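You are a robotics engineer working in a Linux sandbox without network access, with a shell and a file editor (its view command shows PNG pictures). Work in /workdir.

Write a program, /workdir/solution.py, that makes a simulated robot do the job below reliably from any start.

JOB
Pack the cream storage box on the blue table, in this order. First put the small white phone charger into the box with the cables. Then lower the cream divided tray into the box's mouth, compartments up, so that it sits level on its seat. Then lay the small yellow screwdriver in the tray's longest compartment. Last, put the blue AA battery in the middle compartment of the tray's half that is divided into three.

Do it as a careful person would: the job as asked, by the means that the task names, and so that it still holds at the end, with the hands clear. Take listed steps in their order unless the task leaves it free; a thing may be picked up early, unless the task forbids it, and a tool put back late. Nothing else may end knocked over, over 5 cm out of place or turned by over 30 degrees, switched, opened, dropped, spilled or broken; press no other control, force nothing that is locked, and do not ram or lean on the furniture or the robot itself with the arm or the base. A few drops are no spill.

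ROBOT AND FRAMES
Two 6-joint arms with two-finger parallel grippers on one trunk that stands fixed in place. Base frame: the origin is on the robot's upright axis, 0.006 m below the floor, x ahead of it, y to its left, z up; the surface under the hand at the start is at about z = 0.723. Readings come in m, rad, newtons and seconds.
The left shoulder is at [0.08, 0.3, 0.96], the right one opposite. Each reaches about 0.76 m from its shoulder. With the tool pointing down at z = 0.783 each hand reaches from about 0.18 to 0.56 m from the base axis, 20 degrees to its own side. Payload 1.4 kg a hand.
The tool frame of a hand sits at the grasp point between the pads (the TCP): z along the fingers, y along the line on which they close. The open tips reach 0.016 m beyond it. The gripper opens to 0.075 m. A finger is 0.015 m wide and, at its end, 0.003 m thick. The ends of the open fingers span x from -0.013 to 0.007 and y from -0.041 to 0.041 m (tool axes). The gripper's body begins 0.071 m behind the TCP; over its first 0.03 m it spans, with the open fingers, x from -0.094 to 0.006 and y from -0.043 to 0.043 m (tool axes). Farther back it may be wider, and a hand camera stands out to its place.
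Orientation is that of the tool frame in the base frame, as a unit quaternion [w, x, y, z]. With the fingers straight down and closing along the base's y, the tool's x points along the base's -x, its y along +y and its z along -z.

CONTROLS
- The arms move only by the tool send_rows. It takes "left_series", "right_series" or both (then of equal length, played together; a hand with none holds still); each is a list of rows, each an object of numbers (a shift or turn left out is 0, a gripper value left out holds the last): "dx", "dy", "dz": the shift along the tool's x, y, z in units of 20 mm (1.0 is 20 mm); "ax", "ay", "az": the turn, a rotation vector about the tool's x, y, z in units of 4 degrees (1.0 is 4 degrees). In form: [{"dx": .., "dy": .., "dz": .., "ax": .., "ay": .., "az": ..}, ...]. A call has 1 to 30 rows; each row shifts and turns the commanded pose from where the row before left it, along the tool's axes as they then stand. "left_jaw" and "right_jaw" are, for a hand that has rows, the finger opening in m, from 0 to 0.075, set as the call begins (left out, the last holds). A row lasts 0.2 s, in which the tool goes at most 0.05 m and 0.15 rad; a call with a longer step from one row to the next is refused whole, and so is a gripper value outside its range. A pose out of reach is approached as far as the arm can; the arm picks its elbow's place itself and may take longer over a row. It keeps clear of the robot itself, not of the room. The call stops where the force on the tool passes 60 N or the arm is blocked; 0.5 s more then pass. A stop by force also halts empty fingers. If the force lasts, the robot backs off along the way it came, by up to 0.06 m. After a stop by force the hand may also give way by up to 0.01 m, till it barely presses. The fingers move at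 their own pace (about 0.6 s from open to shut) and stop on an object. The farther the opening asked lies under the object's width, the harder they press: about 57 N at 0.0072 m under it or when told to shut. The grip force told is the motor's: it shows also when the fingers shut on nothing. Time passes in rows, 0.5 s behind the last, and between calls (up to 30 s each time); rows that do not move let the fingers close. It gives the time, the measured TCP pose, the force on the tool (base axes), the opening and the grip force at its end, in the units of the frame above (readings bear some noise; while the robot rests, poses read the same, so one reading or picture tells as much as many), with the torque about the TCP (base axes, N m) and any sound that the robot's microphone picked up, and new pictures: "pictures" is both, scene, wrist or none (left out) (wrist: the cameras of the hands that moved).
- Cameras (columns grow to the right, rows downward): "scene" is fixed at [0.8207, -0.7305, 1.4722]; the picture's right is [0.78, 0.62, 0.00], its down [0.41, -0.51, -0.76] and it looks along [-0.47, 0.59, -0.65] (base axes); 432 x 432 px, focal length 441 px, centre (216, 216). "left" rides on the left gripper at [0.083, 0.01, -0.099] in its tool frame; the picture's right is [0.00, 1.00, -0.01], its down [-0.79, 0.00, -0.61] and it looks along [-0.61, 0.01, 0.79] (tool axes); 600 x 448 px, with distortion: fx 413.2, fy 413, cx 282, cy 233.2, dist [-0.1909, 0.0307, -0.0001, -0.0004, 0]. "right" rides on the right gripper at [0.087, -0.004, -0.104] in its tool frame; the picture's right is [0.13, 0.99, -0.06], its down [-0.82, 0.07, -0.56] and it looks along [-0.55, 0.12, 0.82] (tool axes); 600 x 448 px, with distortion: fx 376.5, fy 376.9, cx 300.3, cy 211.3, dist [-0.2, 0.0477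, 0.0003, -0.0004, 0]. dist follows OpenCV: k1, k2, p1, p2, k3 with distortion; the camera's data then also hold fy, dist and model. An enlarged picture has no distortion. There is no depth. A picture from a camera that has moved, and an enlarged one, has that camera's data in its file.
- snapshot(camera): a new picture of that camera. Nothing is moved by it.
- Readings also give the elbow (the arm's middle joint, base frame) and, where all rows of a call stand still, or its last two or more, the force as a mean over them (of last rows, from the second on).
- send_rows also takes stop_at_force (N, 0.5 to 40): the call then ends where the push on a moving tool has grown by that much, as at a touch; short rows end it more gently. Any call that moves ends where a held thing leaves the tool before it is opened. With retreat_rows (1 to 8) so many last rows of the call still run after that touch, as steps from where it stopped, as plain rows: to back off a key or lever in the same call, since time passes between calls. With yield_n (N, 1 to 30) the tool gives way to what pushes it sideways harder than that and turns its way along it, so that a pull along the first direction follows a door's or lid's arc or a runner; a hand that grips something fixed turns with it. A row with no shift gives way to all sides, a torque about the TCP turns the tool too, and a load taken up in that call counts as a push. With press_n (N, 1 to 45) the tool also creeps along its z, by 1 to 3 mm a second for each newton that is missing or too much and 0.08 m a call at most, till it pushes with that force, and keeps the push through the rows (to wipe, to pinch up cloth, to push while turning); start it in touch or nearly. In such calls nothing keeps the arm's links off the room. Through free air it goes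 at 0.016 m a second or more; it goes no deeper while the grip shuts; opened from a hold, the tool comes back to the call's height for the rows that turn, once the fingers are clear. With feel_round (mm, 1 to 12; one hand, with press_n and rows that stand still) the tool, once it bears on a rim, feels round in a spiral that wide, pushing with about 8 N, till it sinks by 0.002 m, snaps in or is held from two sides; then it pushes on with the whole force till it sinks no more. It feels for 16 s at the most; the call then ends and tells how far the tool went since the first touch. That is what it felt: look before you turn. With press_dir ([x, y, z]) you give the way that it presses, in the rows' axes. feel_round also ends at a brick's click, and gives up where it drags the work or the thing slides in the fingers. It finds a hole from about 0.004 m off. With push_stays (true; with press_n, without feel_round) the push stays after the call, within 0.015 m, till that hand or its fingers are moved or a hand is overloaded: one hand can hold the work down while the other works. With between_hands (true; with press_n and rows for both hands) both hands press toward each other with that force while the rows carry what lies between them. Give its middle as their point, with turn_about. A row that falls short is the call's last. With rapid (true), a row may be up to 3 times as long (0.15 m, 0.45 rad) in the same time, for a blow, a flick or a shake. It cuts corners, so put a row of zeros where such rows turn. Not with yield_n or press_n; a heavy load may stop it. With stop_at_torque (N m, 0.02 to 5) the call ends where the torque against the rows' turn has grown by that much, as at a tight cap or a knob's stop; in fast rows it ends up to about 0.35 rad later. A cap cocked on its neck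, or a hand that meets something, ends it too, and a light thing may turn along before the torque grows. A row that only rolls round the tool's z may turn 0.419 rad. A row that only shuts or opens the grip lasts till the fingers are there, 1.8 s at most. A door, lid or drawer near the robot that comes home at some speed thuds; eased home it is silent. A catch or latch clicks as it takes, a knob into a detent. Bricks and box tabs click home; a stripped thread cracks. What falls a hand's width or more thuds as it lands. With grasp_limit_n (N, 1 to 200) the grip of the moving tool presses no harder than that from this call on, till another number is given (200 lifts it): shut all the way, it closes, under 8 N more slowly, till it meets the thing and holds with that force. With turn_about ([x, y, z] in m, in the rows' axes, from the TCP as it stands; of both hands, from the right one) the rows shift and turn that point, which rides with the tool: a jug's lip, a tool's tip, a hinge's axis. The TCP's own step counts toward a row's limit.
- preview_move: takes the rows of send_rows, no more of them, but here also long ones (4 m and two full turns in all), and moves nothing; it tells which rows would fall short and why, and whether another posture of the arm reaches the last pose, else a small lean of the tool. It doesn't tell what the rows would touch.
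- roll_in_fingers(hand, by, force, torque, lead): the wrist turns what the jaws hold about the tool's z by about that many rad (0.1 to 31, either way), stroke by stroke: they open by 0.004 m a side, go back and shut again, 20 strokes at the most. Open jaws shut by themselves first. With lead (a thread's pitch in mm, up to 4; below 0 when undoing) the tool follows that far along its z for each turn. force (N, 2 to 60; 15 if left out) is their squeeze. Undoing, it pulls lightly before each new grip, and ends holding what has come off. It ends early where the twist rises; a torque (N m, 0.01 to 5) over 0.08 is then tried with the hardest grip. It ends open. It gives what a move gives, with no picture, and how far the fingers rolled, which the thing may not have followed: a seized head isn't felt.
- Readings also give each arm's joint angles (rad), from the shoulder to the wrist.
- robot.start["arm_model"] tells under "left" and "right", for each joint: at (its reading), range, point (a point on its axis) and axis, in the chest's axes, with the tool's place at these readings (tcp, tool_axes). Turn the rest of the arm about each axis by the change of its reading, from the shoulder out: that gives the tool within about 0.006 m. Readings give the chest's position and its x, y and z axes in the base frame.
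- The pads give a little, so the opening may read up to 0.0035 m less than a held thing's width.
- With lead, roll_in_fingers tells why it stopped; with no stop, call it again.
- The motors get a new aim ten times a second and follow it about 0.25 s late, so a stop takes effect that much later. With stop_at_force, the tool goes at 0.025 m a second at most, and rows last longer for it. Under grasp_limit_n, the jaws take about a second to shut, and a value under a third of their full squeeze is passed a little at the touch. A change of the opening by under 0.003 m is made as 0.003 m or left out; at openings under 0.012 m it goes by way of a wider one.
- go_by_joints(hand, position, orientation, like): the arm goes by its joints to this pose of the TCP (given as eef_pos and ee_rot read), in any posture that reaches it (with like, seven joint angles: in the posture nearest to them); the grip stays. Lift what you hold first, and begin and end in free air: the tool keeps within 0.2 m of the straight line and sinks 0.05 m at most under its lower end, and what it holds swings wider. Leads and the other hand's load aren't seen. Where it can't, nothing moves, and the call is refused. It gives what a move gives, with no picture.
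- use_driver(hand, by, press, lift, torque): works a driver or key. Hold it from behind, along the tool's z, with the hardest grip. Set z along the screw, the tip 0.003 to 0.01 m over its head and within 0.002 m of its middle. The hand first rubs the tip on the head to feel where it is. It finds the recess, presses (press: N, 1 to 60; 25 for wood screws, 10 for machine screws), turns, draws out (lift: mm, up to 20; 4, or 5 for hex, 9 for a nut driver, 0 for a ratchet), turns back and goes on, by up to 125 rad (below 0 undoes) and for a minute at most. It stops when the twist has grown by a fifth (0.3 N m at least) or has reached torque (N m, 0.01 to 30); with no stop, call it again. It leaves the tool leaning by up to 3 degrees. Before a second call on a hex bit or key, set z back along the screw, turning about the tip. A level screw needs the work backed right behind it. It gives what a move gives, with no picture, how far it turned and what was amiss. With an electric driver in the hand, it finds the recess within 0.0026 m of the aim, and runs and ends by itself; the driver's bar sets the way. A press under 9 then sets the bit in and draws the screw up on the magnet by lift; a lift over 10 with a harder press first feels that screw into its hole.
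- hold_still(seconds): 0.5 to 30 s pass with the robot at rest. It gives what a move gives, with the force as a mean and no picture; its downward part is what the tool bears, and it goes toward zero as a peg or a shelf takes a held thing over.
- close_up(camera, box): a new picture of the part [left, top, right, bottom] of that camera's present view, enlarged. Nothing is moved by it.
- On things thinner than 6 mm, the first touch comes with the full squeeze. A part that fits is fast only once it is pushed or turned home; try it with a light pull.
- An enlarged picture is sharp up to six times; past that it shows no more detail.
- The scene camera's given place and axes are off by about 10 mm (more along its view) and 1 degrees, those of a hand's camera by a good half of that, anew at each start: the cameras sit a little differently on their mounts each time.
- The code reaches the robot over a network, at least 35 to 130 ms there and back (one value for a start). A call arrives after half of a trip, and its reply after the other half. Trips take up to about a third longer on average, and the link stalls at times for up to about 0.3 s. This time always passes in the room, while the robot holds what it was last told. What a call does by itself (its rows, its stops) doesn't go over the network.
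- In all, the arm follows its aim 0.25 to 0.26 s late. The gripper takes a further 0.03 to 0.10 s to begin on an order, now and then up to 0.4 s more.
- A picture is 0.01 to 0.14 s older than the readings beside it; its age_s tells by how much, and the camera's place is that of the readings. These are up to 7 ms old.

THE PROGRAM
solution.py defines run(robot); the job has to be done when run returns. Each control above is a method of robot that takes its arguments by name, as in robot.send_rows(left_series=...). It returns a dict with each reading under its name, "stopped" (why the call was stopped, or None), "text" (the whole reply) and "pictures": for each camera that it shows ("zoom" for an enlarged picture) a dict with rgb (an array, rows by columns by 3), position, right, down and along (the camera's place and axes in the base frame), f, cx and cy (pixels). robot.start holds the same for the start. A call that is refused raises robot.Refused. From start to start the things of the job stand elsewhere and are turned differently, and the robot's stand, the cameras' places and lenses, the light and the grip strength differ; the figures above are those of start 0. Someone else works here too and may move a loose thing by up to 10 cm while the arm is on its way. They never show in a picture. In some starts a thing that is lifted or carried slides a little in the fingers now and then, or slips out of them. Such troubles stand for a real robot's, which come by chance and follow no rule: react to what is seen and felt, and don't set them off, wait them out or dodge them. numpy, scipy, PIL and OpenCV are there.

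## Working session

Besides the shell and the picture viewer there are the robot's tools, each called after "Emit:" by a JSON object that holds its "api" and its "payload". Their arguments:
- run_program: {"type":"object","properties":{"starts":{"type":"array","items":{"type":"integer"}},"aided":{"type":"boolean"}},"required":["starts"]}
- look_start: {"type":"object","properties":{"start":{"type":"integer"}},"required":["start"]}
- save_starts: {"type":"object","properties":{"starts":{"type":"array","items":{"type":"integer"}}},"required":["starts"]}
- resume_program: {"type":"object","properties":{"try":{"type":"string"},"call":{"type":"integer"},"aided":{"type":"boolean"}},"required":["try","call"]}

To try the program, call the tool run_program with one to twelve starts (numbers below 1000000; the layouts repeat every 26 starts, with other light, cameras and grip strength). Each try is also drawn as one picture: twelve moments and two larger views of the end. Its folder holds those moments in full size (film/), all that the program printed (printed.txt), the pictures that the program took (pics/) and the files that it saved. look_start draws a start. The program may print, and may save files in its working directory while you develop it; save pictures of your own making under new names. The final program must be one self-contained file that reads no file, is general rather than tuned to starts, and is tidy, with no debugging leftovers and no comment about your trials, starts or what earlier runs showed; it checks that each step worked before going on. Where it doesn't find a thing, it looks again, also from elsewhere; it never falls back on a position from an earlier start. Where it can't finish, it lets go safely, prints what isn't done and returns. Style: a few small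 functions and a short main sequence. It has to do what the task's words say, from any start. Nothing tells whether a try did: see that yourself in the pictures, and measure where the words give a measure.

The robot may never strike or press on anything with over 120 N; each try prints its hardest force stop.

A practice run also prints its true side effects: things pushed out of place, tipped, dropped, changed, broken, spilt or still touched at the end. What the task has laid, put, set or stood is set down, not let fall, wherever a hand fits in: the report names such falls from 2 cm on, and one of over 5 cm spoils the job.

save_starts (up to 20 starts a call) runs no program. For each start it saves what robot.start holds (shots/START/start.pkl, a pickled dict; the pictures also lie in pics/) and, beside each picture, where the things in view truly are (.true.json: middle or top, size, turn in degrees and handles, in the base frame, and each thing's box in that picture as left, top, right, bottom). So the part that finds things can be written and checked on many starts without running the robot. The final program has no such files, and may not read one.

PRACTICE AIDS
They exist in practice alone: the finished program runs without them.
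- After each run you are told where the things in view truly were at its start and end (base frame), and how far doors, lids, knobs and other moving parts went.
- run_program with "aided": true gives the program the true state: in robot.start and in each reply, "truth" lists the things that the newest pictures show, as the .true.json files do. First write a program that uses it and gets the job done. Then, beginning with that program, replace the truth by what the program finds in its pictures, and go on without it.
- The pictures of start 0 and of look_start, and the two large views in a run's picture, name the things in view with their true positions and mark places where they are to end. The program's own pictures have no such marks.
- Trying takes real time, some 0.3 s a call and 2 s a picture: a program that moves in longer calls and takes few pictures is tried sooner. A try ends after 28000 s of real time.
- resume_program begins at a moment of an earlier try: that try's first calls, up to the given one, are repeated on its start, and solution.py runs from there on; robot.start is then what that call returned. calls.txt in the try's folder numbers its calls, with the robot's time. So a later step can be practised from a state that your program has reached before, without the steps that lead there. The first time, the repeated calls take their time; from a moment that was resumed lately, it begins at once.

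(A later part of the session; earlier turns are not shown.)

```bash
cd /workdir && ls && wc -l parts/*
```

```text
build.py
dev.py
ed.py
fin.py
fin2.py
final_a.py
lv.py
mont.py
parts
parts_bak024
pics
runs
shots
sm.py
solution.py
start0
t1.py
t10.py
t11.py
t12.py
t13.py
t14.py
t15.py
t16.py
t17.py
t18.py
t19.py
t2.py
t20.py
t21.py
t22.py
t23.py
t24.py
t25.py
t26.py
t27.py
t3.py
t4.py
t5.py
t6.py
t7.py
t8.py
t9.py
tab.py
unused.py
v
  122 parts/p1_base.py
   45 parts/p2_kin.py
   71 parts/p3_view.py
  104 parts/p4_model.py
  116 parts/p4b_things.py
   92 parts/p5_room.py
  195 parts/p6_arm.py
  139 parts/p7_look.py
  368 parts/p8_job.py
   73 parts/x_collect.py
   16 parts/x_exp.py
   23 parts/x_rec.py
 1364 total
```

```bash
cd /workdir && cat parts/p8_job.py
```

```text
# ---------------------------------------------------------------- handling the small things

HOLLOWS = [(0.025, 0.02), (-0.025, -0.02), (0.025, -0.02), (-0.025, 0.02), (0, 0)]
LONG_COMPARTMENT, MIDDLE_COMPARTMENT = (0.033, -0.039, 0.078, 0.04), (0.008, 0.039, 0.049, 0.04)


def jaw_for(room, thing, frame):
    """The fingers come down well apart on the table, less so between walls."""
    return thing.width + (0.026 if room.on_table(frame) else 0.014)


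def plan_pick(arm, thing, grip, frame):
    """The best tool pose for taking a thing with this grip, fingertips on the floor, and its cost."""
    most_roll = np.arcsin((thing.height - 0.004) / (thing.width + 0.01))
    roll, skew = np.mgrid[-most_roll:most_roll:15j, -0.7:0.7:11j].reshape(2, -1)
    tools, jaw = frame @ turn("z", skew) @ turn("x", roll) @ grip, jaw_for(arm.room, thing, frame)
    tools = raised(tools, frame[2, 3] - thing.height / 2 - lowest(tools, fingers(jaw)))
    costs = arm.effort(tools, jaw) + (roll / 0.25) ** 2 + (roll / 0.2) ** 4 + (skew / 0.2) ** 2
    return tools[costs.argmin()], costs.min()


def plan_place(arm, thing, grip, spot, leeway):
    """The best tool pose for laying a thing down within leeway of a spot on a floor, and its cost."""
    load = held(thing.balls, grip)

    def tool_for(x, y, rise, yaw, pitch, roll):
        lying = spot @ pose(vector(x, y, 0)) @ turn("z", yaw) @ turn("y", pitch) @ turn("x", roll)
        tool = lying @ pose([-thing.middle, 0, 0]) @ grip
        return raised(tool, spot[2, 3] + rise - lowest(tool, np.r_[fingers(thing.width), load]))

    def cost(x, y, rise, yaw, pitch, roll):
        return (arm.effort(tool_for(x, y, rise, yaw, pitch, roll), thing.width + 0.01, load)
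                + (x ** 2 + y ** 2 + 4 * rise ** 2) * 4 / leeway ** 2 + (pitch / 0.12) ** 2 + (roll / 0.4) ** 2)

    most = np.array([leeway, leeway, 0.7 * leeway, 3.6, 0.35, 0.8])
    values, least = best_of(cost, -most * [1, 1, 0, 1, 1, 1], most, 1500)
    note("place", thing.name, values, least)  #D
    return tool_for(*values), least


def plan_grasp(arm, thing, frame, spot, leeway):
    """The tool pose for taking a thing so that it can also be laid down at the spot."""
    grips = [tool_pose([0, 0, 0], heading, lean) @ pose([0, 0, thing.height / 2 - FINGERTIP])
             for heading in (0, np.pi) for lean in np.radians([-12, 0, 12, 25, 38])]
    options = sorted(((grip,) + plan_pick(arm, thing, grip, frame) for grip in grips), key=lambda option: option[2])
    best, least = None, 150
    for grip, tool, cost in options:
        cost += 12 * (1 + grip[2, 2])
        if cost < least:
            cost += plan_place(arm, thing, grip, spot, leeway)[1]
        if cost < least:
            best, least = tool, cost
    note("grasp", thing.name, best, least)  #D
    if best is None:
        arm.room.berth = max(arm.room.berth - 0.005, -0.004)
        raise Setback(f"the {thing.name} is out of reach")
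    return best


def grip_on(arm, thing, frame, floor, on_table):
    """The grip that the fingers will have on a thing, now that they stand on its floor."""
    place = arm.view.on_level(arm.view.project(frame[:3, 3]), floor + thing.height / 2)
    if apply(arm.at, arm.eye)[2] > floor + 0.05:
        found = find_thing(arm.look(), thing, np.r_[place[:2], floor], 0.08, yaw_of(frame), on_table)
        note("thing", thing.name, found[:3])  #D
        place = next((seen[:3, 3] for misfit, seen in found if misfit < 4), place)
    grip = inv(pose(place, frame[:3, :3])) @ arm.at
    grip = turn("z", -wrap(yaw_of(grip @ turn("z", np.pi / 2)) + np.pi / 2, np.pi)) @ grip
    along, across, _ = apply(grip, [0, 0, FINGERTIP - thing.height / 2])
    note("between", along, across)  #D
    if abs(along) > 0.3 * thing.length or abs(across) > 0.013:
        raise Setback(f"the {thing.name} is not between the fingers")
    return shifted(grip, [0, -across, 0])


def pick_up(arm, thing, frame, spot, leeway):
    """Sets the fingertips down on both sides of a thing, checks that it is between them, and lifts it."""
    room, arm.jaw = arm.room, jaw_for(arm.room, thing, frame)
    target, frame = approach(arm, frame, lambda seen: plan_grasp(arm, thing, seen, spot, leeway),
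                             lambda _: seek(arm, thing, from_here=True))
    arm.lower(target, 0.028, 0.02)
    floor, on_table = lowest(arm.at, fingers(arm.jaw)), room.on_table(frame)
    note("touch", floor, room.table)  #D
    if floor > frame[2, 3] - thing.height / 2 + 0.017:
        room.berth += 0.006
        raise Setback("the hand landed on something")
    room.table = floor if on_table else room.table
    grip = grip_on(arm, thing, frame, floor, on_table)
    arm.jaw = thing.width + 0.005
    arm.move(raised(arm.aim, (thing.width - arm.opening) / 2 * abs(arm.at[2, 1])), 0.004)
    arm.grasp(grip, thing.balls, (0.55 * thing.width, 1.3 * thing.width))
    arm.move(room.above(arm.at, HOVER))


def wants_retaking(arm):
    """What has slipped out and fallen into its place is taken up again to be set down, a few tries at most."""
    arm.retakes -= 1
    return arm.retakes >= 0


def set_down(arm, targets, lift, beyond, excess):
    """Lowers the load at one target after another until it rests with no excess height, else where it had least."""
    def rest_at(target):
        arm.move(raised(arm.at, shortfall(arm.at[2, 3], target[2, 3] + lift)))
        arm.travel(raised(target, lift))
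        touched = arm.lower(target, 0.04, beyond)
        note("probe", target, touched, excess(touched))  #D
        return excess(touched)

    excesses = []
    for target in targets:
        excesses.append(rest_at(target))
        if excesses[-1] < 0:
            return
    rest_at(targets[np.argmin(excesses)])


def feel_for_hollow(arm, cables):
    """Lowers the held charger here and there among the cables, until it rests well under the tray's seat."""
    def excess(touched):
        top = (apply(inv(arm.room.box) @ arm.at, arm.load[:, :3])[:, 2] + arm.load[:, 3]).max()
        return (top - (FLANGE - TRAY_HEIGHT) * arm.room.scale if touched else 0) + 0.012

    plans = [plan_place(arm, CHARGER, arm.grip, cables @ pose([x, y, 0]), 0.03) for x, y in HOLLOWS]
    least = min(cost for _, cost in plans)
    set_down(arm, [target for target, cost in plans if cost < least + 8], 0.08, 0.035, excess)


def stow_charger(arm):
    """Tells whether the charger lies in the box; if it does not, lays it there."""
    room = arm.room
    cables = pose(CABLES * room.scale * UP)

    def find_box(guess):
        room.box = levelled(locate(arm, BOX_EDGES, [guess]))
        return room.box

    def plan(box):
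        return plan_place(arm, CHARGER, arm.grip, box @ cables, 0.03)[0]

    if not len(arm.load):
        frame = seek(arm, CHARGER)
        if not room.on_table(frame) and not wants_retaking(arm):
            return True
        pick_up(arm, CHARGER, frame, room.box @ cables, 0.04)
    approach(arm, room.box, plan, find_box, 0.13)
    feel_for_hollow(arm, room.box @ cables)
    room.places[CHARGER] = arm.load_at
    arm.let_go()
    return False


def feel_for_floor(arm, target, floor):
    """Lowers the load to a floor, shifting it along the hand's lean or its own length if a wall holds it up."""
    lean, length = target[:3, 2] * [1, 1, 0], (target @ inv(arm.grip))[:3, 0] * [1, 1, 0]
    targets = shifted(target, np.array([0 * lean, 0.018 * lean, 0.013 * length, -0.013 * length]))
    set_down(arm, targets, 0.055, 0.016, lambda _: lowest(arm.at, arm.load) - floor - 0.012)


def lay_in_tray(arm, thing, compartment):
    """Tells whether the thing lies in its compartment; if it does not, lays it there."""
    room, s = arm.room, arm.room.scale
    x, y, half_x, half_y = np.multiply(compartment, s)
    floor = pose([x, y, TRAY_FLOOR * s])

    def find_tray(guess):
        room.tray = levelled(locate(arm, SEATED_EDGES, [guess]))
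        room.box = raised(room.tray, -FLANGE * s)
        return room.tray

    def plan(tray):
        return plan_place(arm, thing, arm.grip, tray @ floor, 0.02)[0]

    if not len(arm.load):
        frame = seek(arm, thing)
        if within(room.tray @ floor, frame[:3, 3], half_x, half_y) and not wants_retaking(arm):
            return True
        pick_up(arm, thing, frame, room.tray @ floor, 0.02)
    target, tray = approach(arm, room.tray, plan, find_tray, 0.085)
    feel_for_floor(arm, target, (tray @ floor)[2, 3])
    room.places[thing] = arm.load_at
    arm.let_go()
    return False


# ---------------------------------------------------------------- handling the tray

WALL_SPREAD = 0.034
TRAY_HOLDS = [(0.01, 0, 0), (-0.07, 0, 0), (0.078, 0, 0),
              (CROSS_WALL, 0.04, np.pi / 2), (CROSS_WALL, -0.04, np.pi / 2), (HALF_WALL, 0.04, np.pi / 2)]
TRAY_HULL = np.r_[TRAY_RIM[::4, :3], TRAY_RIM[::4, :3] * 0.86 - TRAY_HEIGHT * UP]
WATCH_SLANTS = [(0.35, 0.55, -0.75), (0.1, 0.65, -0.75), (0.5, 0.35, -0.75)]


def seats(room):
    return room.box @ pose([0, 0, FLANGE * room.scale]) @ np.array([np.eye(4), HALF_TURN])


def plan_tray_grasp(arm, tray):
    """The tool pose for taking the tray by its handle or an inner wall so that it can also be seated."""
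    s = arm.room.scale
    holds = [pose([x * s, y * s, TRAY_FLOOR * s + 0.022]) @ turn("z", way) for x, y, way in TRAY_HOLDS]
    grips = np.array([hold @ tool_pose([along, 0, 0], heading, lean) for hold in holds
                      for along in np.linspace(-0.014, 0.014, 5) for heading in (0, np.pi)
                      for lean in np.radians(np.arange(-15, 46, 5))])
    reserve = 0.04 * (arm.room.box[:3, 3] - arm.root) + HOVER * UP
    seating = np.min([arm.effort(seat @ grips, WALL_SPREAD) + 0.2 * strain(arm.joints(shifted(seat @ grips, reserve)))
                      for seat in seats(arm.room)], axis=0)
    across = inv(grips)[:, 1, 3]
    imbalance = (norm(grips[:, :2, 3], axis=1) ** 2 - 0.6 * across ** 2) / 0.025 ** 2
    costs = arm.effort(tray @ grips, WALL_SPREAD) + seating + imbalance + 12 * (1 + grips[:, 2, 2])
    costs += sum(5 * (norm(grips - failed, axis=(1, 2)) < 0.005) for failed in arm.room.failed_grips)
    note("grasp", "tray", grips[costs.argmin()], costs.min())  #D
    return tray @ grips[costs.argmin()]


def take_tray(arm):
    room = arm.room

    def find_tray(*guesses):
        room.tray = locate(arm, TRAY_EDGES, guesses, from_here=len(guesses) == 1)
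        return levelled(room.tray) if tilt_of(room.tray) < 0.06 else room.tray

    fallen = [pose(np.r_[spot, room.table + TRAY_HEIGHT]) for spot in arm.lost_at + TRAY_SPOTS]
    tray = find_tray(room.tray, *fallen, room.box)
    target, tray = approach(arm, tray, lambda seen: plan_tray_grasp(arm, seen), find_tray)
    arm.jaw = WALL_SPREAD
    if arm.lower(target, 0.04, 0) and (arm.at - target)[2, 3] > 0.008:
        room.failed_grips.append(inv(tray) @ target)
        raise Setback("the fingers landed on the tray")
    if apply(arm.at, arm.eye)[2] > tray[2, 3] + 0.025:
        seen = sight(arm.look(), TRAY_EDGES, tray, room.scale)
        if seen is not None and any(apart(tray, seen) > [0.012, 0.2]):
            raise Setback("the tray has moved")
    arm.grasp(inv(tray) @ arm.at, vector(*TRAY_HULL.T * room.scale, 0.03), (0.0005, 0.014))


def watch_box(watcher):
    """Takes a hand to a place from which to watch the box, and makes its pictures from there true to the box."""
    room = watcher.room
    look_at(watcher, room.box[:3, 3] + 0.03 * UP, 0.4, WATCH_SLANTS[room.setbacks % len(WATCH_SLANTS)])
    seen = locate(watcher, BOX_EDGES, [room.box])
    if tilt_of(seen) > 0.1:
        raise Setback("the box's rim is not seen well")
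    room.box = raised(levelled(seen), room.table + BOX_HEIGHT * room.scale - seen[2, 3])
    watcher.correction = room.box @ inv(seen)


def offsets(tray, goal):
    """How far each point of the tray's hull is from where the goal frame has it."""
    return np.abs(apply(inv(goal) @ tray, TRAY_HULL) - TRAY_HULL)


def line_up(arm, goal, wanted):
    """Steers the held tray toward a goal until it is seen as near as wanted; tells how near it was last."""
    astray = np.inf
    for _ in range(4):
        arm.steer(goal @ arm.grip)
        tray = sight(arm.other.look(), TRAY_EDGES, arm.load_at, arm.room.scale)
        if tray is None:
            break
        arm.grip, astray = inv(tray) @ arm.at, (offsets(tray, goal) * [1, 1, 0.5]).max()
        seat = raised(goal, seats(arm.room)[0, 2, 3] - goal[2, 3])  #D
        note("lined", goal[2, 3] - seat[2, 3], inv(seat) @ tray, astray)  #D
        if astray < wanted or arm.pressing > 1:
            break
    return astray


def is_seated(arm):
    """Whether the watching hand sees the tray level on the box's rim, once this arm is out of the way."""
    room, seat = arm.room, seats(arm.room)[0]
    park(arm)
    tray = sight(arm.other.look(), TRAY_WALLS, room.tray, room.scale)
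    if tray is None:
        return False
    room.tray = tray
    gaps = (apply(inv(seat) @ tray, TRAY_HULL) - TRAY_HULL)[:, 2]
    note("seated", inv(seat) @ tray, gaps.min(), gaps.max())  #D
    return gaps.min() > -0.018 and gaps.max() < 0.006


def seat_tray(arm):
    """Tells whether the tray is on its seat; if it is not, lowers it there while the other hand's camera watches."""
    room, watcher = arm.room, arm.other
    if not len(arm.load):
        if watcher.correction is not None and is_seated(arm) and not wants_retaking(arm):
            return True
        park(watcher)
        take_tray(arm)
    if within(room.box, arm.load_at[:3, 3], 0.15, 0.12):
        park(arm)
    flip = arm.effort(seats(room) @ arm.grip, WALL_SPREAD).argmin()
    arm.bound_for = [raised(seats(room)[flip] @ arm.grip, height) for height in (0, 0.11)]
    watch_box(watcher)
    seat = seats(room)[flip]
    arm.travel(raised(seat @ arm.grip, 0.11))
    for height, wanted in ((0.1, 0.04), (0.075, 0.015), (0.058, 0.005), (0.046, 0.003)):
        if line_up(arm, raised(seat, height), wanted) > 5 * wanted:
            raise Setback("the tray does not line up with the box")
    line_up(arm, raised(seat, 0.018), 0.005)
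    if offsets(arm.load_at, seat).max() > 0.03:
        raise Setback("the tray is caught on the rim")
    arm.lower(seat @ arm.grip, 0.015, 0.015)
    room.tray = seat
    arm.let_go()
    return False


# ---------------------------------------------------------------- the job

def park(arm):
    side = np.sign(arm.root[1])
    arm.travel(tool_pose([0.27, 0.42 * side, 1.08], 0.35 * side, 0.27))


def survey(left, right):
    room = left.room
    room.box, room.scale = discover(right, BOX_EDGES, TABLE_HEIGHT + BOX_HEIGHT, BOX_SPOTS)
    room.table = TABLE_HEIGHT * room.scale
    room.tray = discover(left, TRAY_EDGES, TABLE_HEIGHT + TRAY_HEIGHT, TRAY_SPOTS)[0]
    park(left)
    note("survey", room.box, room.tray, room.scale, room.scale)  #D
    return True


def retire(arm):
    """Puts back whatever the hand still holds, and takes the hand away."""
    if len(arm.load):
        arm.travel(arm.room.above(arm.taken_at, HOVER))
        arm.lower(arm.taken_at, 0.03, 0.01)
        arm.let_go()
    park(arm)
    return True


def persist(step, arms):
    """Repeats a step, a few times at most, until it reports that it is done."""
    for _ in range(9):
        try:
            for arm in arms:
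                if not len(arm.load) and arm.jaw < WIDE_OPEN:
                    arm.let_go()
            if step():
                return True
        except (Setback, arms[0].robot.Refused) as setback:
            arms[0].room.setbacks += 1
            print("Setback:", setback)
            note("setback", str(setback))  #D
    return False


def run(robot):
    room = Room()
    left, right = Arm(robot, "left", room), Arm(robot, "right", room)
    left.other, right.other = right, left
    steps = [("find the box and the tray", lambda: survey(left, right)),
             ("put the charger into the box", lambda: stow_charger(right)),
             ("seat the tray", lambda: seat_tray(left)),
             ("lay the screwdriver in the tray", lambda: lay_in_tray(right, SCREWDRIVER, LONG_COMPARTMENT)),
             ("put the battery in the tray", lambda: lay_in_tray(right, BATTERY, MIDDLE_COMPARTMENT))]
    while steps and persist(steps[0][1], (left, right)):
        steps.pop(0)
    for arm in (left, right):
        persist(lambda: retire(arm), [arm])
    print("Not done: " + "; ".join(name for name, _ in steps) if steps else "The box is packed.")
```

```bash
cd /workdir && python sm.py 028_start237; cat lv.py; cat sm.py
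```

```text
028_start237 s0.939/0.939 c1.6 s0.9 b1.1 44Gct0c0 c0.7 z+2 c2.3 (1,1) probe-6 c-0.3 102Gt[-38 24 -13 h-90 t35]c4 L80:22/1 L86:7/2 <140tray q0.92/0.33> L57:4/2 <145tray q0.91/0.31> L50:3/1 <150tray q0.93/0.29> L28:6/1 <155tray q0.91/0.29> L26:5/1 **161 the left arm did not get there: out of reach** SEAT-4..39 173Gt[59 0 -13 h180 t45]c22 **189 the fingers landed on the tray** 196Gt[59 0 -13 h180 t40]c25 **211 the fingers landed on the tray** 218Gt[59 0 -13 h180 t35]c28 **232 the fingers landed on the tray** 239Gt[59 0 -13 h180 t45]c29 **253 the fingers landed on the tray** 260Gt[2 0 -13 h180 t35]c29 <288tray q0.79/0.66> L87:23/1 <293tray q0.79/0.65> L69:16/0 <298tray q0.79/0.65> L69:15/0 L55:10/0 L50:10/0 <313tray q0.79/0.62> L44:13/1 L53:12/0 <323tray q0.79/0.62> L58:8/1 L39:6/0 L42:8/0 L42:9/0 L26:5/1 SEAT-1..1 s0.1 366Gst12c1 s1.9 z+3 s1.3 (-1,0) probe-7 s0.8 b0.3 426Gbt0c0 b0.9 z-3 b1.6 (-4,2) probe-11 b-0.8 | lag 28@160 F15@398 
"""lv.py RUN [a:b] [m] -> list notes (m: with moves);  lv.py RUN pics i j k.. [scale=..] -> montage v/a.png of looks (note indices or a:b)"""
from dev import *
def load(run): return pickle.load(open(glob.glob(f'/workdir/runs/{run}')[0]+'/log.pkl','rb'))
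def mkview(d):
    v=View.__new__(View); v.__dict__.update(d); v.rgb=np.float32(d['rgb']); v.usable=np.float32(d['usable'])
    v.tone=np.sqrt(cv2.GaussianBlur(v.rgb.min(-1),(0,0),.7)+10)/4.5; return v
def fr(F): return 'None' if F is None else '[%.0f %.0f %.0f y%.0f t%.1f]'%(*F[:3,3]*1000,np.degrees(yaw_of(F)),np.degrees(tilt_of(F)))
def tl(F): return 'None' if F is None else '[%.0f %.0f %.0f h%.0f t%.0f]'%(*F[:3,3]*1000,np.degrees(np.arctan2(-F[0,1],F[1,1])),180-np.degrees(tilt_of(F)))
TH={t.name:t for t in (CHARGER,SCREWDRIVER,BATTERY)}
def text(n):
    k=n[0]
    if k=='move': return f"{n[1][0]} {n[2]}r {tl(n[3])} lag {((n[3]-n[4])[:3,3]*1000).round(1)} {np.degrees(apart(n[3],n[4])[1]):.1f} o{n[5]*1000:.1f} t{n[6]:.0f} {n[8] or ''} {' '.join(n[9])[:150]}"
    if k=='look': return f"LOOK {n[1][0]} {tl(n[3])}"
    if k=='sight': return f"  {n[1]} {fr(n[2])} q{n[3]:.2f} seen{n[4]:.2f} s{n[5]:.3f}"
    if k=='thing': return f"  {n[1]} "+' '.join(f'{m:.1f}{fr(F)}' for m,F in n[2][:1])
    return k+' '+' '.join(tl(x) if getattr(x,'shape',0)==(4,4) and x[2,2]<0 else fr(x) if getattr(x,'shape',0)==(4,4) else f'{x:.4g}' if isinstance(x,float) else str(np.round(x,3)) if isinstance(x,np.ndarray) else str(x) for x in n[1:])
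def picture(N,i):
    v=mkview(N[i][2]); items=[]
    for n in N[i+1:]:
        if n[0] in('look','move'): break
        if n[0]=='sight': items.append((apply(n[2],(BOX_EDGES if n[1]=='box' else TRAY_EDGES)[:,:3]*n[5]),(0,0,255) if n[1]=='box' else (0,160,0)))
        if n[0]=='thing' and n[2] and n[2][0][0]<6: items.append((apply(n[2][0][1],TH[n[1]].points),(255,0,255)))
    im=draw(v,items); c=cv2.findContours(np.uint8(v.usable<.5),cv2.RETR_LIST,cv2.CHAIN_APPROX_NONE)[0]; cv2.drawContours(im,c,-1,(0,200,255),1)
    return im
if __name__=='__main__':
    N=load(sys.argv[1]); A=sys.argv[2:]
    if A and A[0]=='pics':
        I=[i for a in A[1:] for i in (range(*map(int,a.split(':'))) if ':' in a else [int(a)]) if i<len(N) and N[i][0]=='look']
        cols=2 if len(I)<3 else 3 if len(I)<7 else 4 if len(I)<13 else 5
        mont([picture(N,i) for i in I],'v/a.png',cols,min(1,2.6/cols),[str(i) for i in I])
    else:
        a,b=next((map(int,x.split(':')) for x in A if ':' in x),(0,len(N))); out=''
        for i,n in list(enumerate(N))[a:b]:
            if n[0] in('move','place') and 'm' not in A: continue
            t=text(n); out+=t if t.startswith('  ') else f'\n{i} {t}'
        print(out)
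"""sm.py RUNGLOB: compact summary of runs"""
from lv import *
import os
def T_(n):
    t=n[6]
    if t is None: return {}
    return {x['name']:x for x in (t['things'] if isinstance(t,dict) else t)}
for r in [r for a in sys.argv[1:] for r in sorted(glob.glob('runs/'+a),key=lambda r:(r[:8],int(r.split('start')[1])))]:
    N=load(r[5:]); o=[]; T={}
    for i,n in enumerate(N):
        k=n[0]
        if k=='look': T.update(T_(n))
        if k=='survey':
            o.append('s%.3f/%.3f'%(n[3],n[4])+('/true%.3f'%(T['divided tray']['size'][0]/.25) if 'divided tray' in T else ''))
        if k=='grasp': o.append(f'{i}G{n[1][0]}'+(tl(n[2]) if n[1]=='tray' else 't%.0f'%(180-np.degrees(tilt_of(n[2]))) if n[2] is not None else '')+'c%.0f'%n[3])
        if k=='touch': o.append('z%+.0f'%((n[1]-n[2])*1000))
        if k=='between': o.append('(%.0f,%.0f)'%(n[1]*1000,n[2]*1000))
        if k=='down': o.append('down%.0f'%(n[1]*1000))
        if k=='probe': o.append('probe%s%.0f'%('' if n[2] else '!',n[3]*1000))
        if k=='thing' and n[2] and n[2][0][0]<5.5: o.append('%s%.1f'%(n[1][0],n[2][0][0]))
        if k=='sight' and o and (n[3]<.8 or n[4]<.35): o.append(f'<{i}{n[1]} q{n[3]:.2f}/{n[4]:.2f}>')
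        if k=='lined': o.append('L%.0f:%.0f/%.0f'%(n[2][2,3]*1000,n[3]*1000,np.degrees(tilt_of(n[2]))))
        if k=='seated': o.append('SEAT%.0f..%.0f'%(n[2]*1000,n[3]*1000))
        if k=='setback': o.append(f'**{i} {n[1]}**')
    lag=max(((norm((n[3]-n[4])[:3,3]),i) for i,n in enumerate(N) if n[0]=='move'))
    force=max(((norm(n[7]),i) for i,n in enumerate(N) if n[0]=='move'))
    c=T.get('phone charger'); st=T.get(SEAT)
    end=''
    if c and st:
        tray,box,sc=truth_frames(T)
        end='| ch %.0f tray dz%.0f '%((c['foot_top_z'][1]-st['top'][2])*1000,(tray-box)[2,3]*1000-4*sc)+' '.join(str((apply(inv(tray),T[k]['centre'])/sc*1000).round().astype(int).tolist()) for k in ('small screwdriver','aa battery') if k in T)
    if os.environ.get('Q'): o=[x[:60] for x in o if x[0] in '*' or x[:4] in ('SEAT','prob','down')]
    print(r[5:],' '.join(o),'| lag %.0f@%d F%.0f@%d'%(lag[0]*1000,lag[1],*force),end)
```

```bash
cd /workdir && python lv.py 028_start237 100:275 m
```

```text
100 LOOK l [442 316 947 h-54 t26]  tray [483 313 741 y157 t0.5] q0.97 seen0.86 s0.939
102 grasp tray [-38 24 -13 h-90 t35] 4.031
103 l 25r [509 274 792 h67 t35] lag [ 0.2 -2.5  4.1] 0.7 o75.1 t115  
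104 l 1r [509 274 792 h67 t35] lag [ 0.2 -2.7  4. ] 0.8 o75.1 t116  
105 LOOK l [509 274 792 h67 t35]  tray [484 313 746 y158 t0.3] q0.87 seen0.63 s0.939
107 l 1r [508 275 794 h68 t35] lag [-2.1 -2.7  1. ] 0.4 o75.1 t118  
108 l 3r [515 277 779 h68 t35] lag [ 2.5 -3.3  6.4] 0.9 o34.0 t120  
109 l 1r [510 277 772 h68 t35] lag [ 2.1 -3.3  5.1] 0.9 o34.0 t120  
110 l 1r [508 278 764 h68 t35] lag [-0.2 -2.8  3.4] 0.4 o34.0 t121  
111 l 1r [511 278 759 h68 t35] lag [ 0.3 -2.5  4.5] 0.3 o34.0 t122  
112 l 1r [511 278 753 h68 t35] lag [ 0.9 -2.2  5. ] 0.2 o34.0 t123  
113 l 1r [512 277 749 h68 t35] lag [ 2.7 -2.3  6.2] 0.5 o34.0 t124  
114 l 1r [509 278 742 h68 t35] lag [ 1.9 -1.6  5.9] 0.6 o34.0 t124  
115 l 1r [507 278 734 h68 t35] lag [-1.  -1.3  3.9] 0.2 o34.0 t125  
116 l 1r [507 278 734 h68 t35] lag [-0.8 -1.1  3.9] 0.2 o34.0 t126  
117 LOOK l [507 278 734 h68 t35]  tray [485 316 746 y158 t0.5] q0.83 seen0.56 s0.939
119 l 4r [508 277 734 h68 t35] lag [-0.2 -1.8  3.7] 0.4 o1.4 t130  
120 r 11r [374 -224 1040 h27 t32] lag [-2.8 -2.1  0.5] 0.6 o75.1 t132  
121 r 1r [374 -224 1040 h27 t32] lag [-2.8 -2.1  0.5] 0.6 o75.1 t133  
122 LOOK r [374 -224 1040 h27 t32]
123 r 1r [374 -224 1040 h27 t32] lag [-2.8 -2.1  0.5] 0.6 o75.1 t134  
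124 LOOK r [374 -224 1040 h27 t32]  box [510 -37 853 y83 t0.6] q1.00 seen0.76 s0.939
126 l 29r [479 -67 947 h-7 t33] lag [ -2.9   2.1 -11.3] 2.1 o1.4 t141  
127 l 2r [481 -69 943 h-7 t34] lag [ -3.9   2.7 -16.8] 2.7 o1.4 t142  
128 r 1r [374 -224 1040 h27 t32] lag [-2.8 -2.1  0.5] 0.6 o75.1 t143  
129 LOOK r [374 -224 1040 h27 t32]  tray [521 -18 941 y82 t0.7] q0.89 seen0.39 s0.939
131 lined 0.1 [20 -8 80 y-1 t0.7] 0.02232
132 l 3r [472 -89 949 h-6 t36] lag [-3.7  1.9 -5.3] 1.6 o1.4 t145  
133 r 1r [374 -224 1040 h27 t32] lag [-2.8 -2.1  0.5] 0.6 o75.1 t146  
134 LOOK r [374 -224 1040 h27 t32]  tray [512 -37 947 y82 t1.7] q0.89 seen0.38 s0.939
136 lined 0.075 [1 -2 86 y-1 t1.7] 0.007402
137 l 3r [470 -90 923 h-6 t35] lag [-3.2  1.8 -2.9] 1.2 o1.4 t148  
138 r 1r [374 -224 1040 h27 t32] lag [-2.8 -2.1  0.5] 0.6 o75.1 t149  
139 LOOK r [374 -224 1040 h27 t32]  tray [513 -35 917 y83 t1.5] q0.92 seen0.33 s0.939
141 lined 0.058 [3 -3 57 y0 t1.5] 0.004181
142 l 2r [469 -92 914 h-6 t34] lag [-1.6  2.5 -1.4] 0.8 o1.4 t151  
143 r 1r [374 -224 1040 h27 t32] lag [-2.8 -2.1  0.5] 0.6 o75.1 t152  
144 LOOK r [374 -224 1040 h27 t32]  tray [509 -37 910 y84 t0.8] q0.91 seen0.31 s0.939
146 lined 0.046 [-0 1 50 y1 t0.8] 0.002858
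147 l 4r [470 -92 891 h-6 t34] lag [-0.8  2.   5.8] 0.6 o1.4 t154  
148 r 1r [374 -224 1040 h27 t32] lag [-2.8 -2.1  0.5] 0.6 o75.1 t155  
149 LOOK r [374 -224 1040 h27 t32]  tray [506 -40 888 y83 t1.1] q0.93 seen0.29 s0.939
151 lined 0.018 [-4 3 28 y-0 t1.1] 0.00617
152 l 2r [473 -90 890 h-6 t34] lag [-1.3  0.8 15.7] 0.8 o1.4 t157  
153 r 1r [374 -224 1040 h27 t32] lag [-2.8 -2.1  0.5] 0.6 o75.1 t157  
154 LOOK r [374 -224 1040 h27 t32]  tray [511 -38 886 y83 t1.0] q0.91 seen0.29 s0.939
156 lined 0.018 [-1 -1 26 y-0 t1.0] 0.005045
157 l 2r [477 -93 889 h-5 t35] lag [ 3.9 -3.3 25.4] 2.8 o1.4 t159  
158 l 2r [476 -94 889 h-6 t35] lag [ 8.2 -8.5 23.7] 4.5 o1.4 t160  
159 l 1r [480 -95 888 h-5 t36] lag [ 6.3 -5.2 24.4] 3.7 o1.4 t161  
160 l 4r [481 -94 890 h-5 t36] lag [ 7.3 -4.4 26.4] 0.0 o20.5 t163  
161 setback the left arm did not get there: out of reach
162 l 7r [481 -94 954 h-5 t36] lag [ 1.  -0.5  4.7] 0.6 o20.5 t165  
163 l 23r [273 422 1081 h20 t16] lag [2.9 2.5 1.4] 0.6 o74.8 t170  
164 r 1r [374 -224 1040 h27 t32] lag [-2.8 -2.1  0.5] 0.6 o75.1 t171  
165 LOOK r [374 -224 1040 h27 t32]  tray [512 -44 878 y83 t9.6] q0.89 seen0.85 s0.939
167 seated [-6 -2 18 y0 t9.6] -0.003911 0.03891
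168 r 11r [273 -420 1081 h-20 t15] lag [ 2.8 -0.4  0.8] 0.3 o75.1 t175  
169 l 17r [455 -6 1076 h73 t36] lag [-0.9  3.1  2.3] 0.8 o74.8 t179  
170 l 1r [455 -6 1076 h73 t36] lag [-1.   2.9  2.2] 0.8 o74.8 t180  
171 LOOK l [455 -6 1076 h73 t36]  tray [508 -56 883 y83 t10.0] q0.97 seen0.84 s0.939
173 grasp tray [59 0 -13 h180 t45] 22.31
174 l 30r [511 -0 929 h-94 t54] lag [-0.9 -0.8  6.5] 0.7 o74.8 t187  
175 l 3r [514 -2 925 h-97 t55] lag [-0.3 -1.2  5. ] 0.4 o74.8 t188  
176 l 1r [514 -2 925 h-97 t55] lag [-0.3 -1.2  5. ] 0.4 o74.8 t189  
177 LOOK l [514 -2 925 h-97 t55]  tray [512 -51 884 y84 t9.9] q0.92 seen0.77 s0.939
179 l 1r [515 3 915 h-96 t54] lag [-3.  -1.7 -6.4] 1.1 o74.8 t192  
180 l 2r [518 6 902 h-96 t55] lag [-3.2 -0.9 -5.2] 0.7 o34.0 t193  
181 l 1r [518 6 901 h-96 t55] lag [-3.7 -0.  -0.5] 0.6 o34.0 t194  
182 l 1r [521 4 901 h-96 t55] lag [-1.3 -0.8  5.8] 0.6 o34.0 t194  
183 l 1r [518 5 895 h-96 t55] lag [-1.  -0.9  5.6] 0.8 o34.0 t195  
184 l 1r [517 5 890 h-96 t55] lag [-1.7 -1.   6.2] 0.5 o34.0 t196  
185 l 1r [519 5 885 h-96 t55] lag [-1.3 -1.3  7.9] 0.2 o34.0 t197  
186 l 1r [520 2 882 h-96 t56] lag [ 1.  -4.3 11. ] 1.6 o34.0 t198  
187 l 1r [521 3 882 h-96 t56] lag [ 3.4 -6.2 16.8] 3.0 o34.0 t199  
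188 l 1r [521 2 882 h-96 t56] lag [ 1.3 -3.9 12.7] 1.8 o34.0 t199  
189 setback the fingers landed on the tray
190 l 6r [519 3 933 h-96 t56] lag [-1.4  1.1 -9. ] 1.2 o34.0 t201  
191 r 1r [273 -420 1081 h-20 t15] lag [ 2.8 -0.4  0.8] 0.3 o75.1 t202  
192 l 16r [454 3 1064 h-126 t37] lag [ 0.7 -0.3 -5.5] 0.7 o74.5 t206  
193 l 1r [454 3 1064 h-126 t37] lag [ 0.8 -0.3 -5.5] 0.7 o74.5 t207  
194 LOOK l [454 3 1064 h-126 t37]  tray [508 -55 884 y83 t9.5] q0.98 seen0.85 s0.939
196 grasp tray [59 0 -13 h180 t40] 25.32
197 l 15r [513 1 929 h-97 t49] lag [-1.  -0.1  6.7] 1.0 o74.5 t211  
198 l 1r [513 1 929 h-97 t49] lag [-1.   0.   6.7] 1.0 o74.5 t212  
199 LOOK l [513 1 929 h-97 t49]  tray [511 -50 884 y84 t9.7] q0.85 seen0.73 s0.939
201 l 1r [514 6 916 h-96 t49] lag [-2.9 -0.5 -4.7] 0.8 o74.5 t214  
202 l 2r [518 7 903 h-96 t50] lag [-2.1  0.1 -2.8] 0.7 o34.6 t215  
203 l 1r [518 7 898 h-96 t49] lag [-1.3  0.8 -2.2] 0.6 o34.6 t216  
204 l 1r [517 6 893 h-96 t50] lag [-1.7  0.7 -1.1] 0.4 o34.6 t217  
205 l 1r [517 5 893 h-96 t50] lag [-1.5 -0.2  4.8] 0.1 o34.6 t218  
206 l 1r [517 6 888 h-96 t50] lag [-1.4 -0.4  6.2] 0.4 o34.6 t219  
207 l 1r [518 4 884 h-96 t50] lag [-1.1 -2.2  8.4] 0.9 o34.6 t220  
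208 l 1r [518 5 884 h-96 t50] lag [-0.1 -3.5 14.3] 1.4 o34.6 t221  
209 l 1r [519 4 883 h-96 t50] lag [ 1.5 -5.3 19.4] 2.4 o34.6 t221  
210 l 1r [518 3 883 h-96 t50] lag [-0.2 -3.7  9.3] 1.2 o34.6 t222  
211 setback the fingers landed on the tray
212 l 6r [518 4 941 h-96 t50] lag [ 0.1  1.1 -2. ] 0.3 o34.6 t224  
213 r 1r [273 -420 1081 h-20 t15] lag [ 2.8 -0.5  0.8] 0.3 o75.1 t225  
214 l 16r [452 4 1065 h-126 t37] lag [ 0.9 -0.3 -6.8] 0.9 o74.5 t229  
215 l 1r [452 4 1065 h-126 t37] lag [ 0.9 -0.2 -6.7] 0.9 o74.5 t230  
216 LOOK l [452 4 1065 h-126 t37]  tray [507 -55 885 y83 t9.5] q0.97 seen0.86 s0.939
218 grasp tray [59 0 -13 h180 t35] 27.6
219 l 15r [512 0 927 h-97 t44] lag [-1.7 -0.1  4.7] 1.0 o74.5 t235  
220 l 1r [512 0 927 h-97 t44] lag [-1.7 -0.   4.6] 1.0 o74.5 t236  
221 LOOK l [512 0 927 h-97 t44]  tray [511 -51 883 y84 t9.8] q0.89 seen0.71 s0.939
223 l 1r [516 6 918 h-96 t44] lag [-2.1  0.7 -3.2] 0.8 o74.5 t238  
224 l 2r [519 3 900 h-96 t45] lag [-1.2 -1.  -3.9] 0.8 o34.6 t239  
225 l 1r [516 6 890 h-96 t45] lag [-3.   0.1 -8.8] 1.4 o34.6 t240  
226 l 1r [520 4 888 h-96 t45] lag [-1.3 -0.7 -4.4] 1.1 o34.6 t240  
227 l 1r [520 3 885 h-96 t46] lag [ 0.5 -2.9 -1.2] 0.5 o34.6 t241  
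228 l 1r [519 2 884 h-96 t46] lag [ 1.9 -5.4  3.8] 1.3 o34.6 t242  
229 l 1r [519 2 884 h-96 t46] lag [ 3.1 -8.1  9.8] 2.4 o34.6 t243  
230 l 1r [519 3 884 h-96 t45] lag [  4.6 -10.1  15.5] 3.3 o34.6 t244  
231 l 2r [519 2 885 h-96 t46] lag [ 0.2 -3.3  0.3] 0.7 o34.6 t245  
232 setback the fingers landed on the tray
233 l 5r [519 2 950 h-96 t46] lag [-0.2 -0.6  5.4] 0.7 o34.6 t246  
234 r 1r [273 -420 1081 h-20 t15] lag [ 2.8 -0.4  0.8] 0.3 o75.1 t247  
235 l 15r [452 0 1062 h-126 t38] lag [ 1.1 -0.3 -7.3] 0.8 o74.5 t251  
236 l 1r [452 0 1062 h-126 t37] lag [ 1.1 -0.4 -7.4] 1.0 o74.5 t252  
237 LOOK l [452 0 1062 h-126 t37]  tray [507 -55 884 y83 t9.5] q0.98 seen0.85 s0.939
239 grasp tray [59 0 -13 h180 t45] 29.31
240 l 16r [513 -1 929 h-97 t54] lag [-0.9 -1.6  7.5] 1.1 o74.5 t257  
241 l 1r [513 -1 929 h-97 t54] lag [-0.9 -1.6  7.6] 1.1 o74.5 t257  
242 LOOK l [513 -1 929 h-97 t54]  tray [510 -50 883 y84 t9.7] q0.91 seen0.76 s0.939
244 l 1r [515 6 920 h-96 t54] lag [-1.7 -0.6 -0.7] 0.6 o74.5 t260  
245 l 3r [517 5 901 h-96 t55] lag [-1.3 -1.8 -0.3] 0.4 o34.6 t261  
246 l 1r [516 6 897 h-96 t55] lag [-1.6 -2.3  1.6] 0.4 o34.6 t262  
247 l 1r [518 6 896 h-96 t55] lag [-0.7 -2.   6.2] 0.5 o34.6 t262  
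248 l 1r [517 6 890 h-96 t55] lag [-0.3 -2.   6.7] 0.6 o34.6 t263  
249 l 1r [517 7 884 h-96 t55] lag [-0.3 -1.6  6.6] 0.6 o34.6 t264  
250 l 1r [518 5 883 h-96 t55] lag [ 0.7 -3.2 11.2] 1.2 o34.6 t265  
251 l 1r [518 5 882 h-96 t55] lag [ 2.1 -4.1 17. ] 1.9 o34.6 t266  
252 l 1r [517 6 883 h-96 t55] lag [-0.1 -2.4  7.3] 0.8 o34.6 t267  
253 setback the fingers landed on the tray
254 l 6r [514 6 932 h-96 t55] lag [ -2.9   0.4 -11.1] 1.7 o34.6 t268  
255 r 1r [273 -420 1081 h-20 t15] lag [ 2.7 -0.4  0.8] 0.3 o75.1 t269  
256 l 17r [450 2 1063 h-126 t38] lag [ 0.9 -0.1 -7.6] 0.8 o74.5 t273  
257 l 1r [450 2 1063 h-126 t38] lag [ 0.9 -0.1 -7.8] 0.8 o74.5 t274  
258 LOOK l [450 2 1063 h-126 t38]  tray [506 -55 884 y83 t9.5] q0.98 seen0.86 s0.939
260 grasp tray [2 0 -13 h180 t35] 29.17
261 l 15r [504 -56 939 h-97 t44] lag [-1.7 -1.4  8. ] 1.0 o74.5 t279  
262 l 1r [504 -56 939 h-97 t44] lag [-1.6 -1.4  7.9] 1.0 o74.5 t280  
263 LOOK l [504 -56 939 h-97 t44]  tray [511 -52 884 y84 t10.0] q0.92 seen0.55 s0.939
265 l 1r [508 -54 931 h-96 t44] lag [-3.  -1.3 -0.1] 0.8 o74.5 t282  
266 l 3r [512 -52 902 h-96 t44] lag [-2.4 -0.7 -9.1] 1.4 o34.6 t283  
267 l 1r [511 -51 897 h-96 t45] lag [-2.4  0.1 -7.8] 1.6 o34.6 t284  
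268 l 1r [511 -53 892 h-96 t45] lag [-2.7 -0.3 -7.7] 1.3 o34.6 t284  
269 l 1r [512 -52 886 h-96 t45] lag [-2.2  0.  -6.9] 1.0 o34.6 t285  
270 l 1r [512 -53 886 h-96 t45] lag [-1.4 -0.5 -1.2] 0.5 o34.6 t286  
271 l 1r [512 -52 885 h-96 t45] lag [-1.1 -0.4  4.1] 0.4 o34.6 t287  
272 l 1r [512 -53 880 h-96 t45] lag [-0.3 -1.   5.3] 0.6 o34.6 t288  
273 l 1r [511 -52 872 h-96 t45] lag [-0.6 -0.5  2.7] 0.6 o34.6 t289  
274 l 4r [509 -51 871 h-96 t45] lag [-2.3  0.3  2.1] 0.5 o9.2 t291  
```

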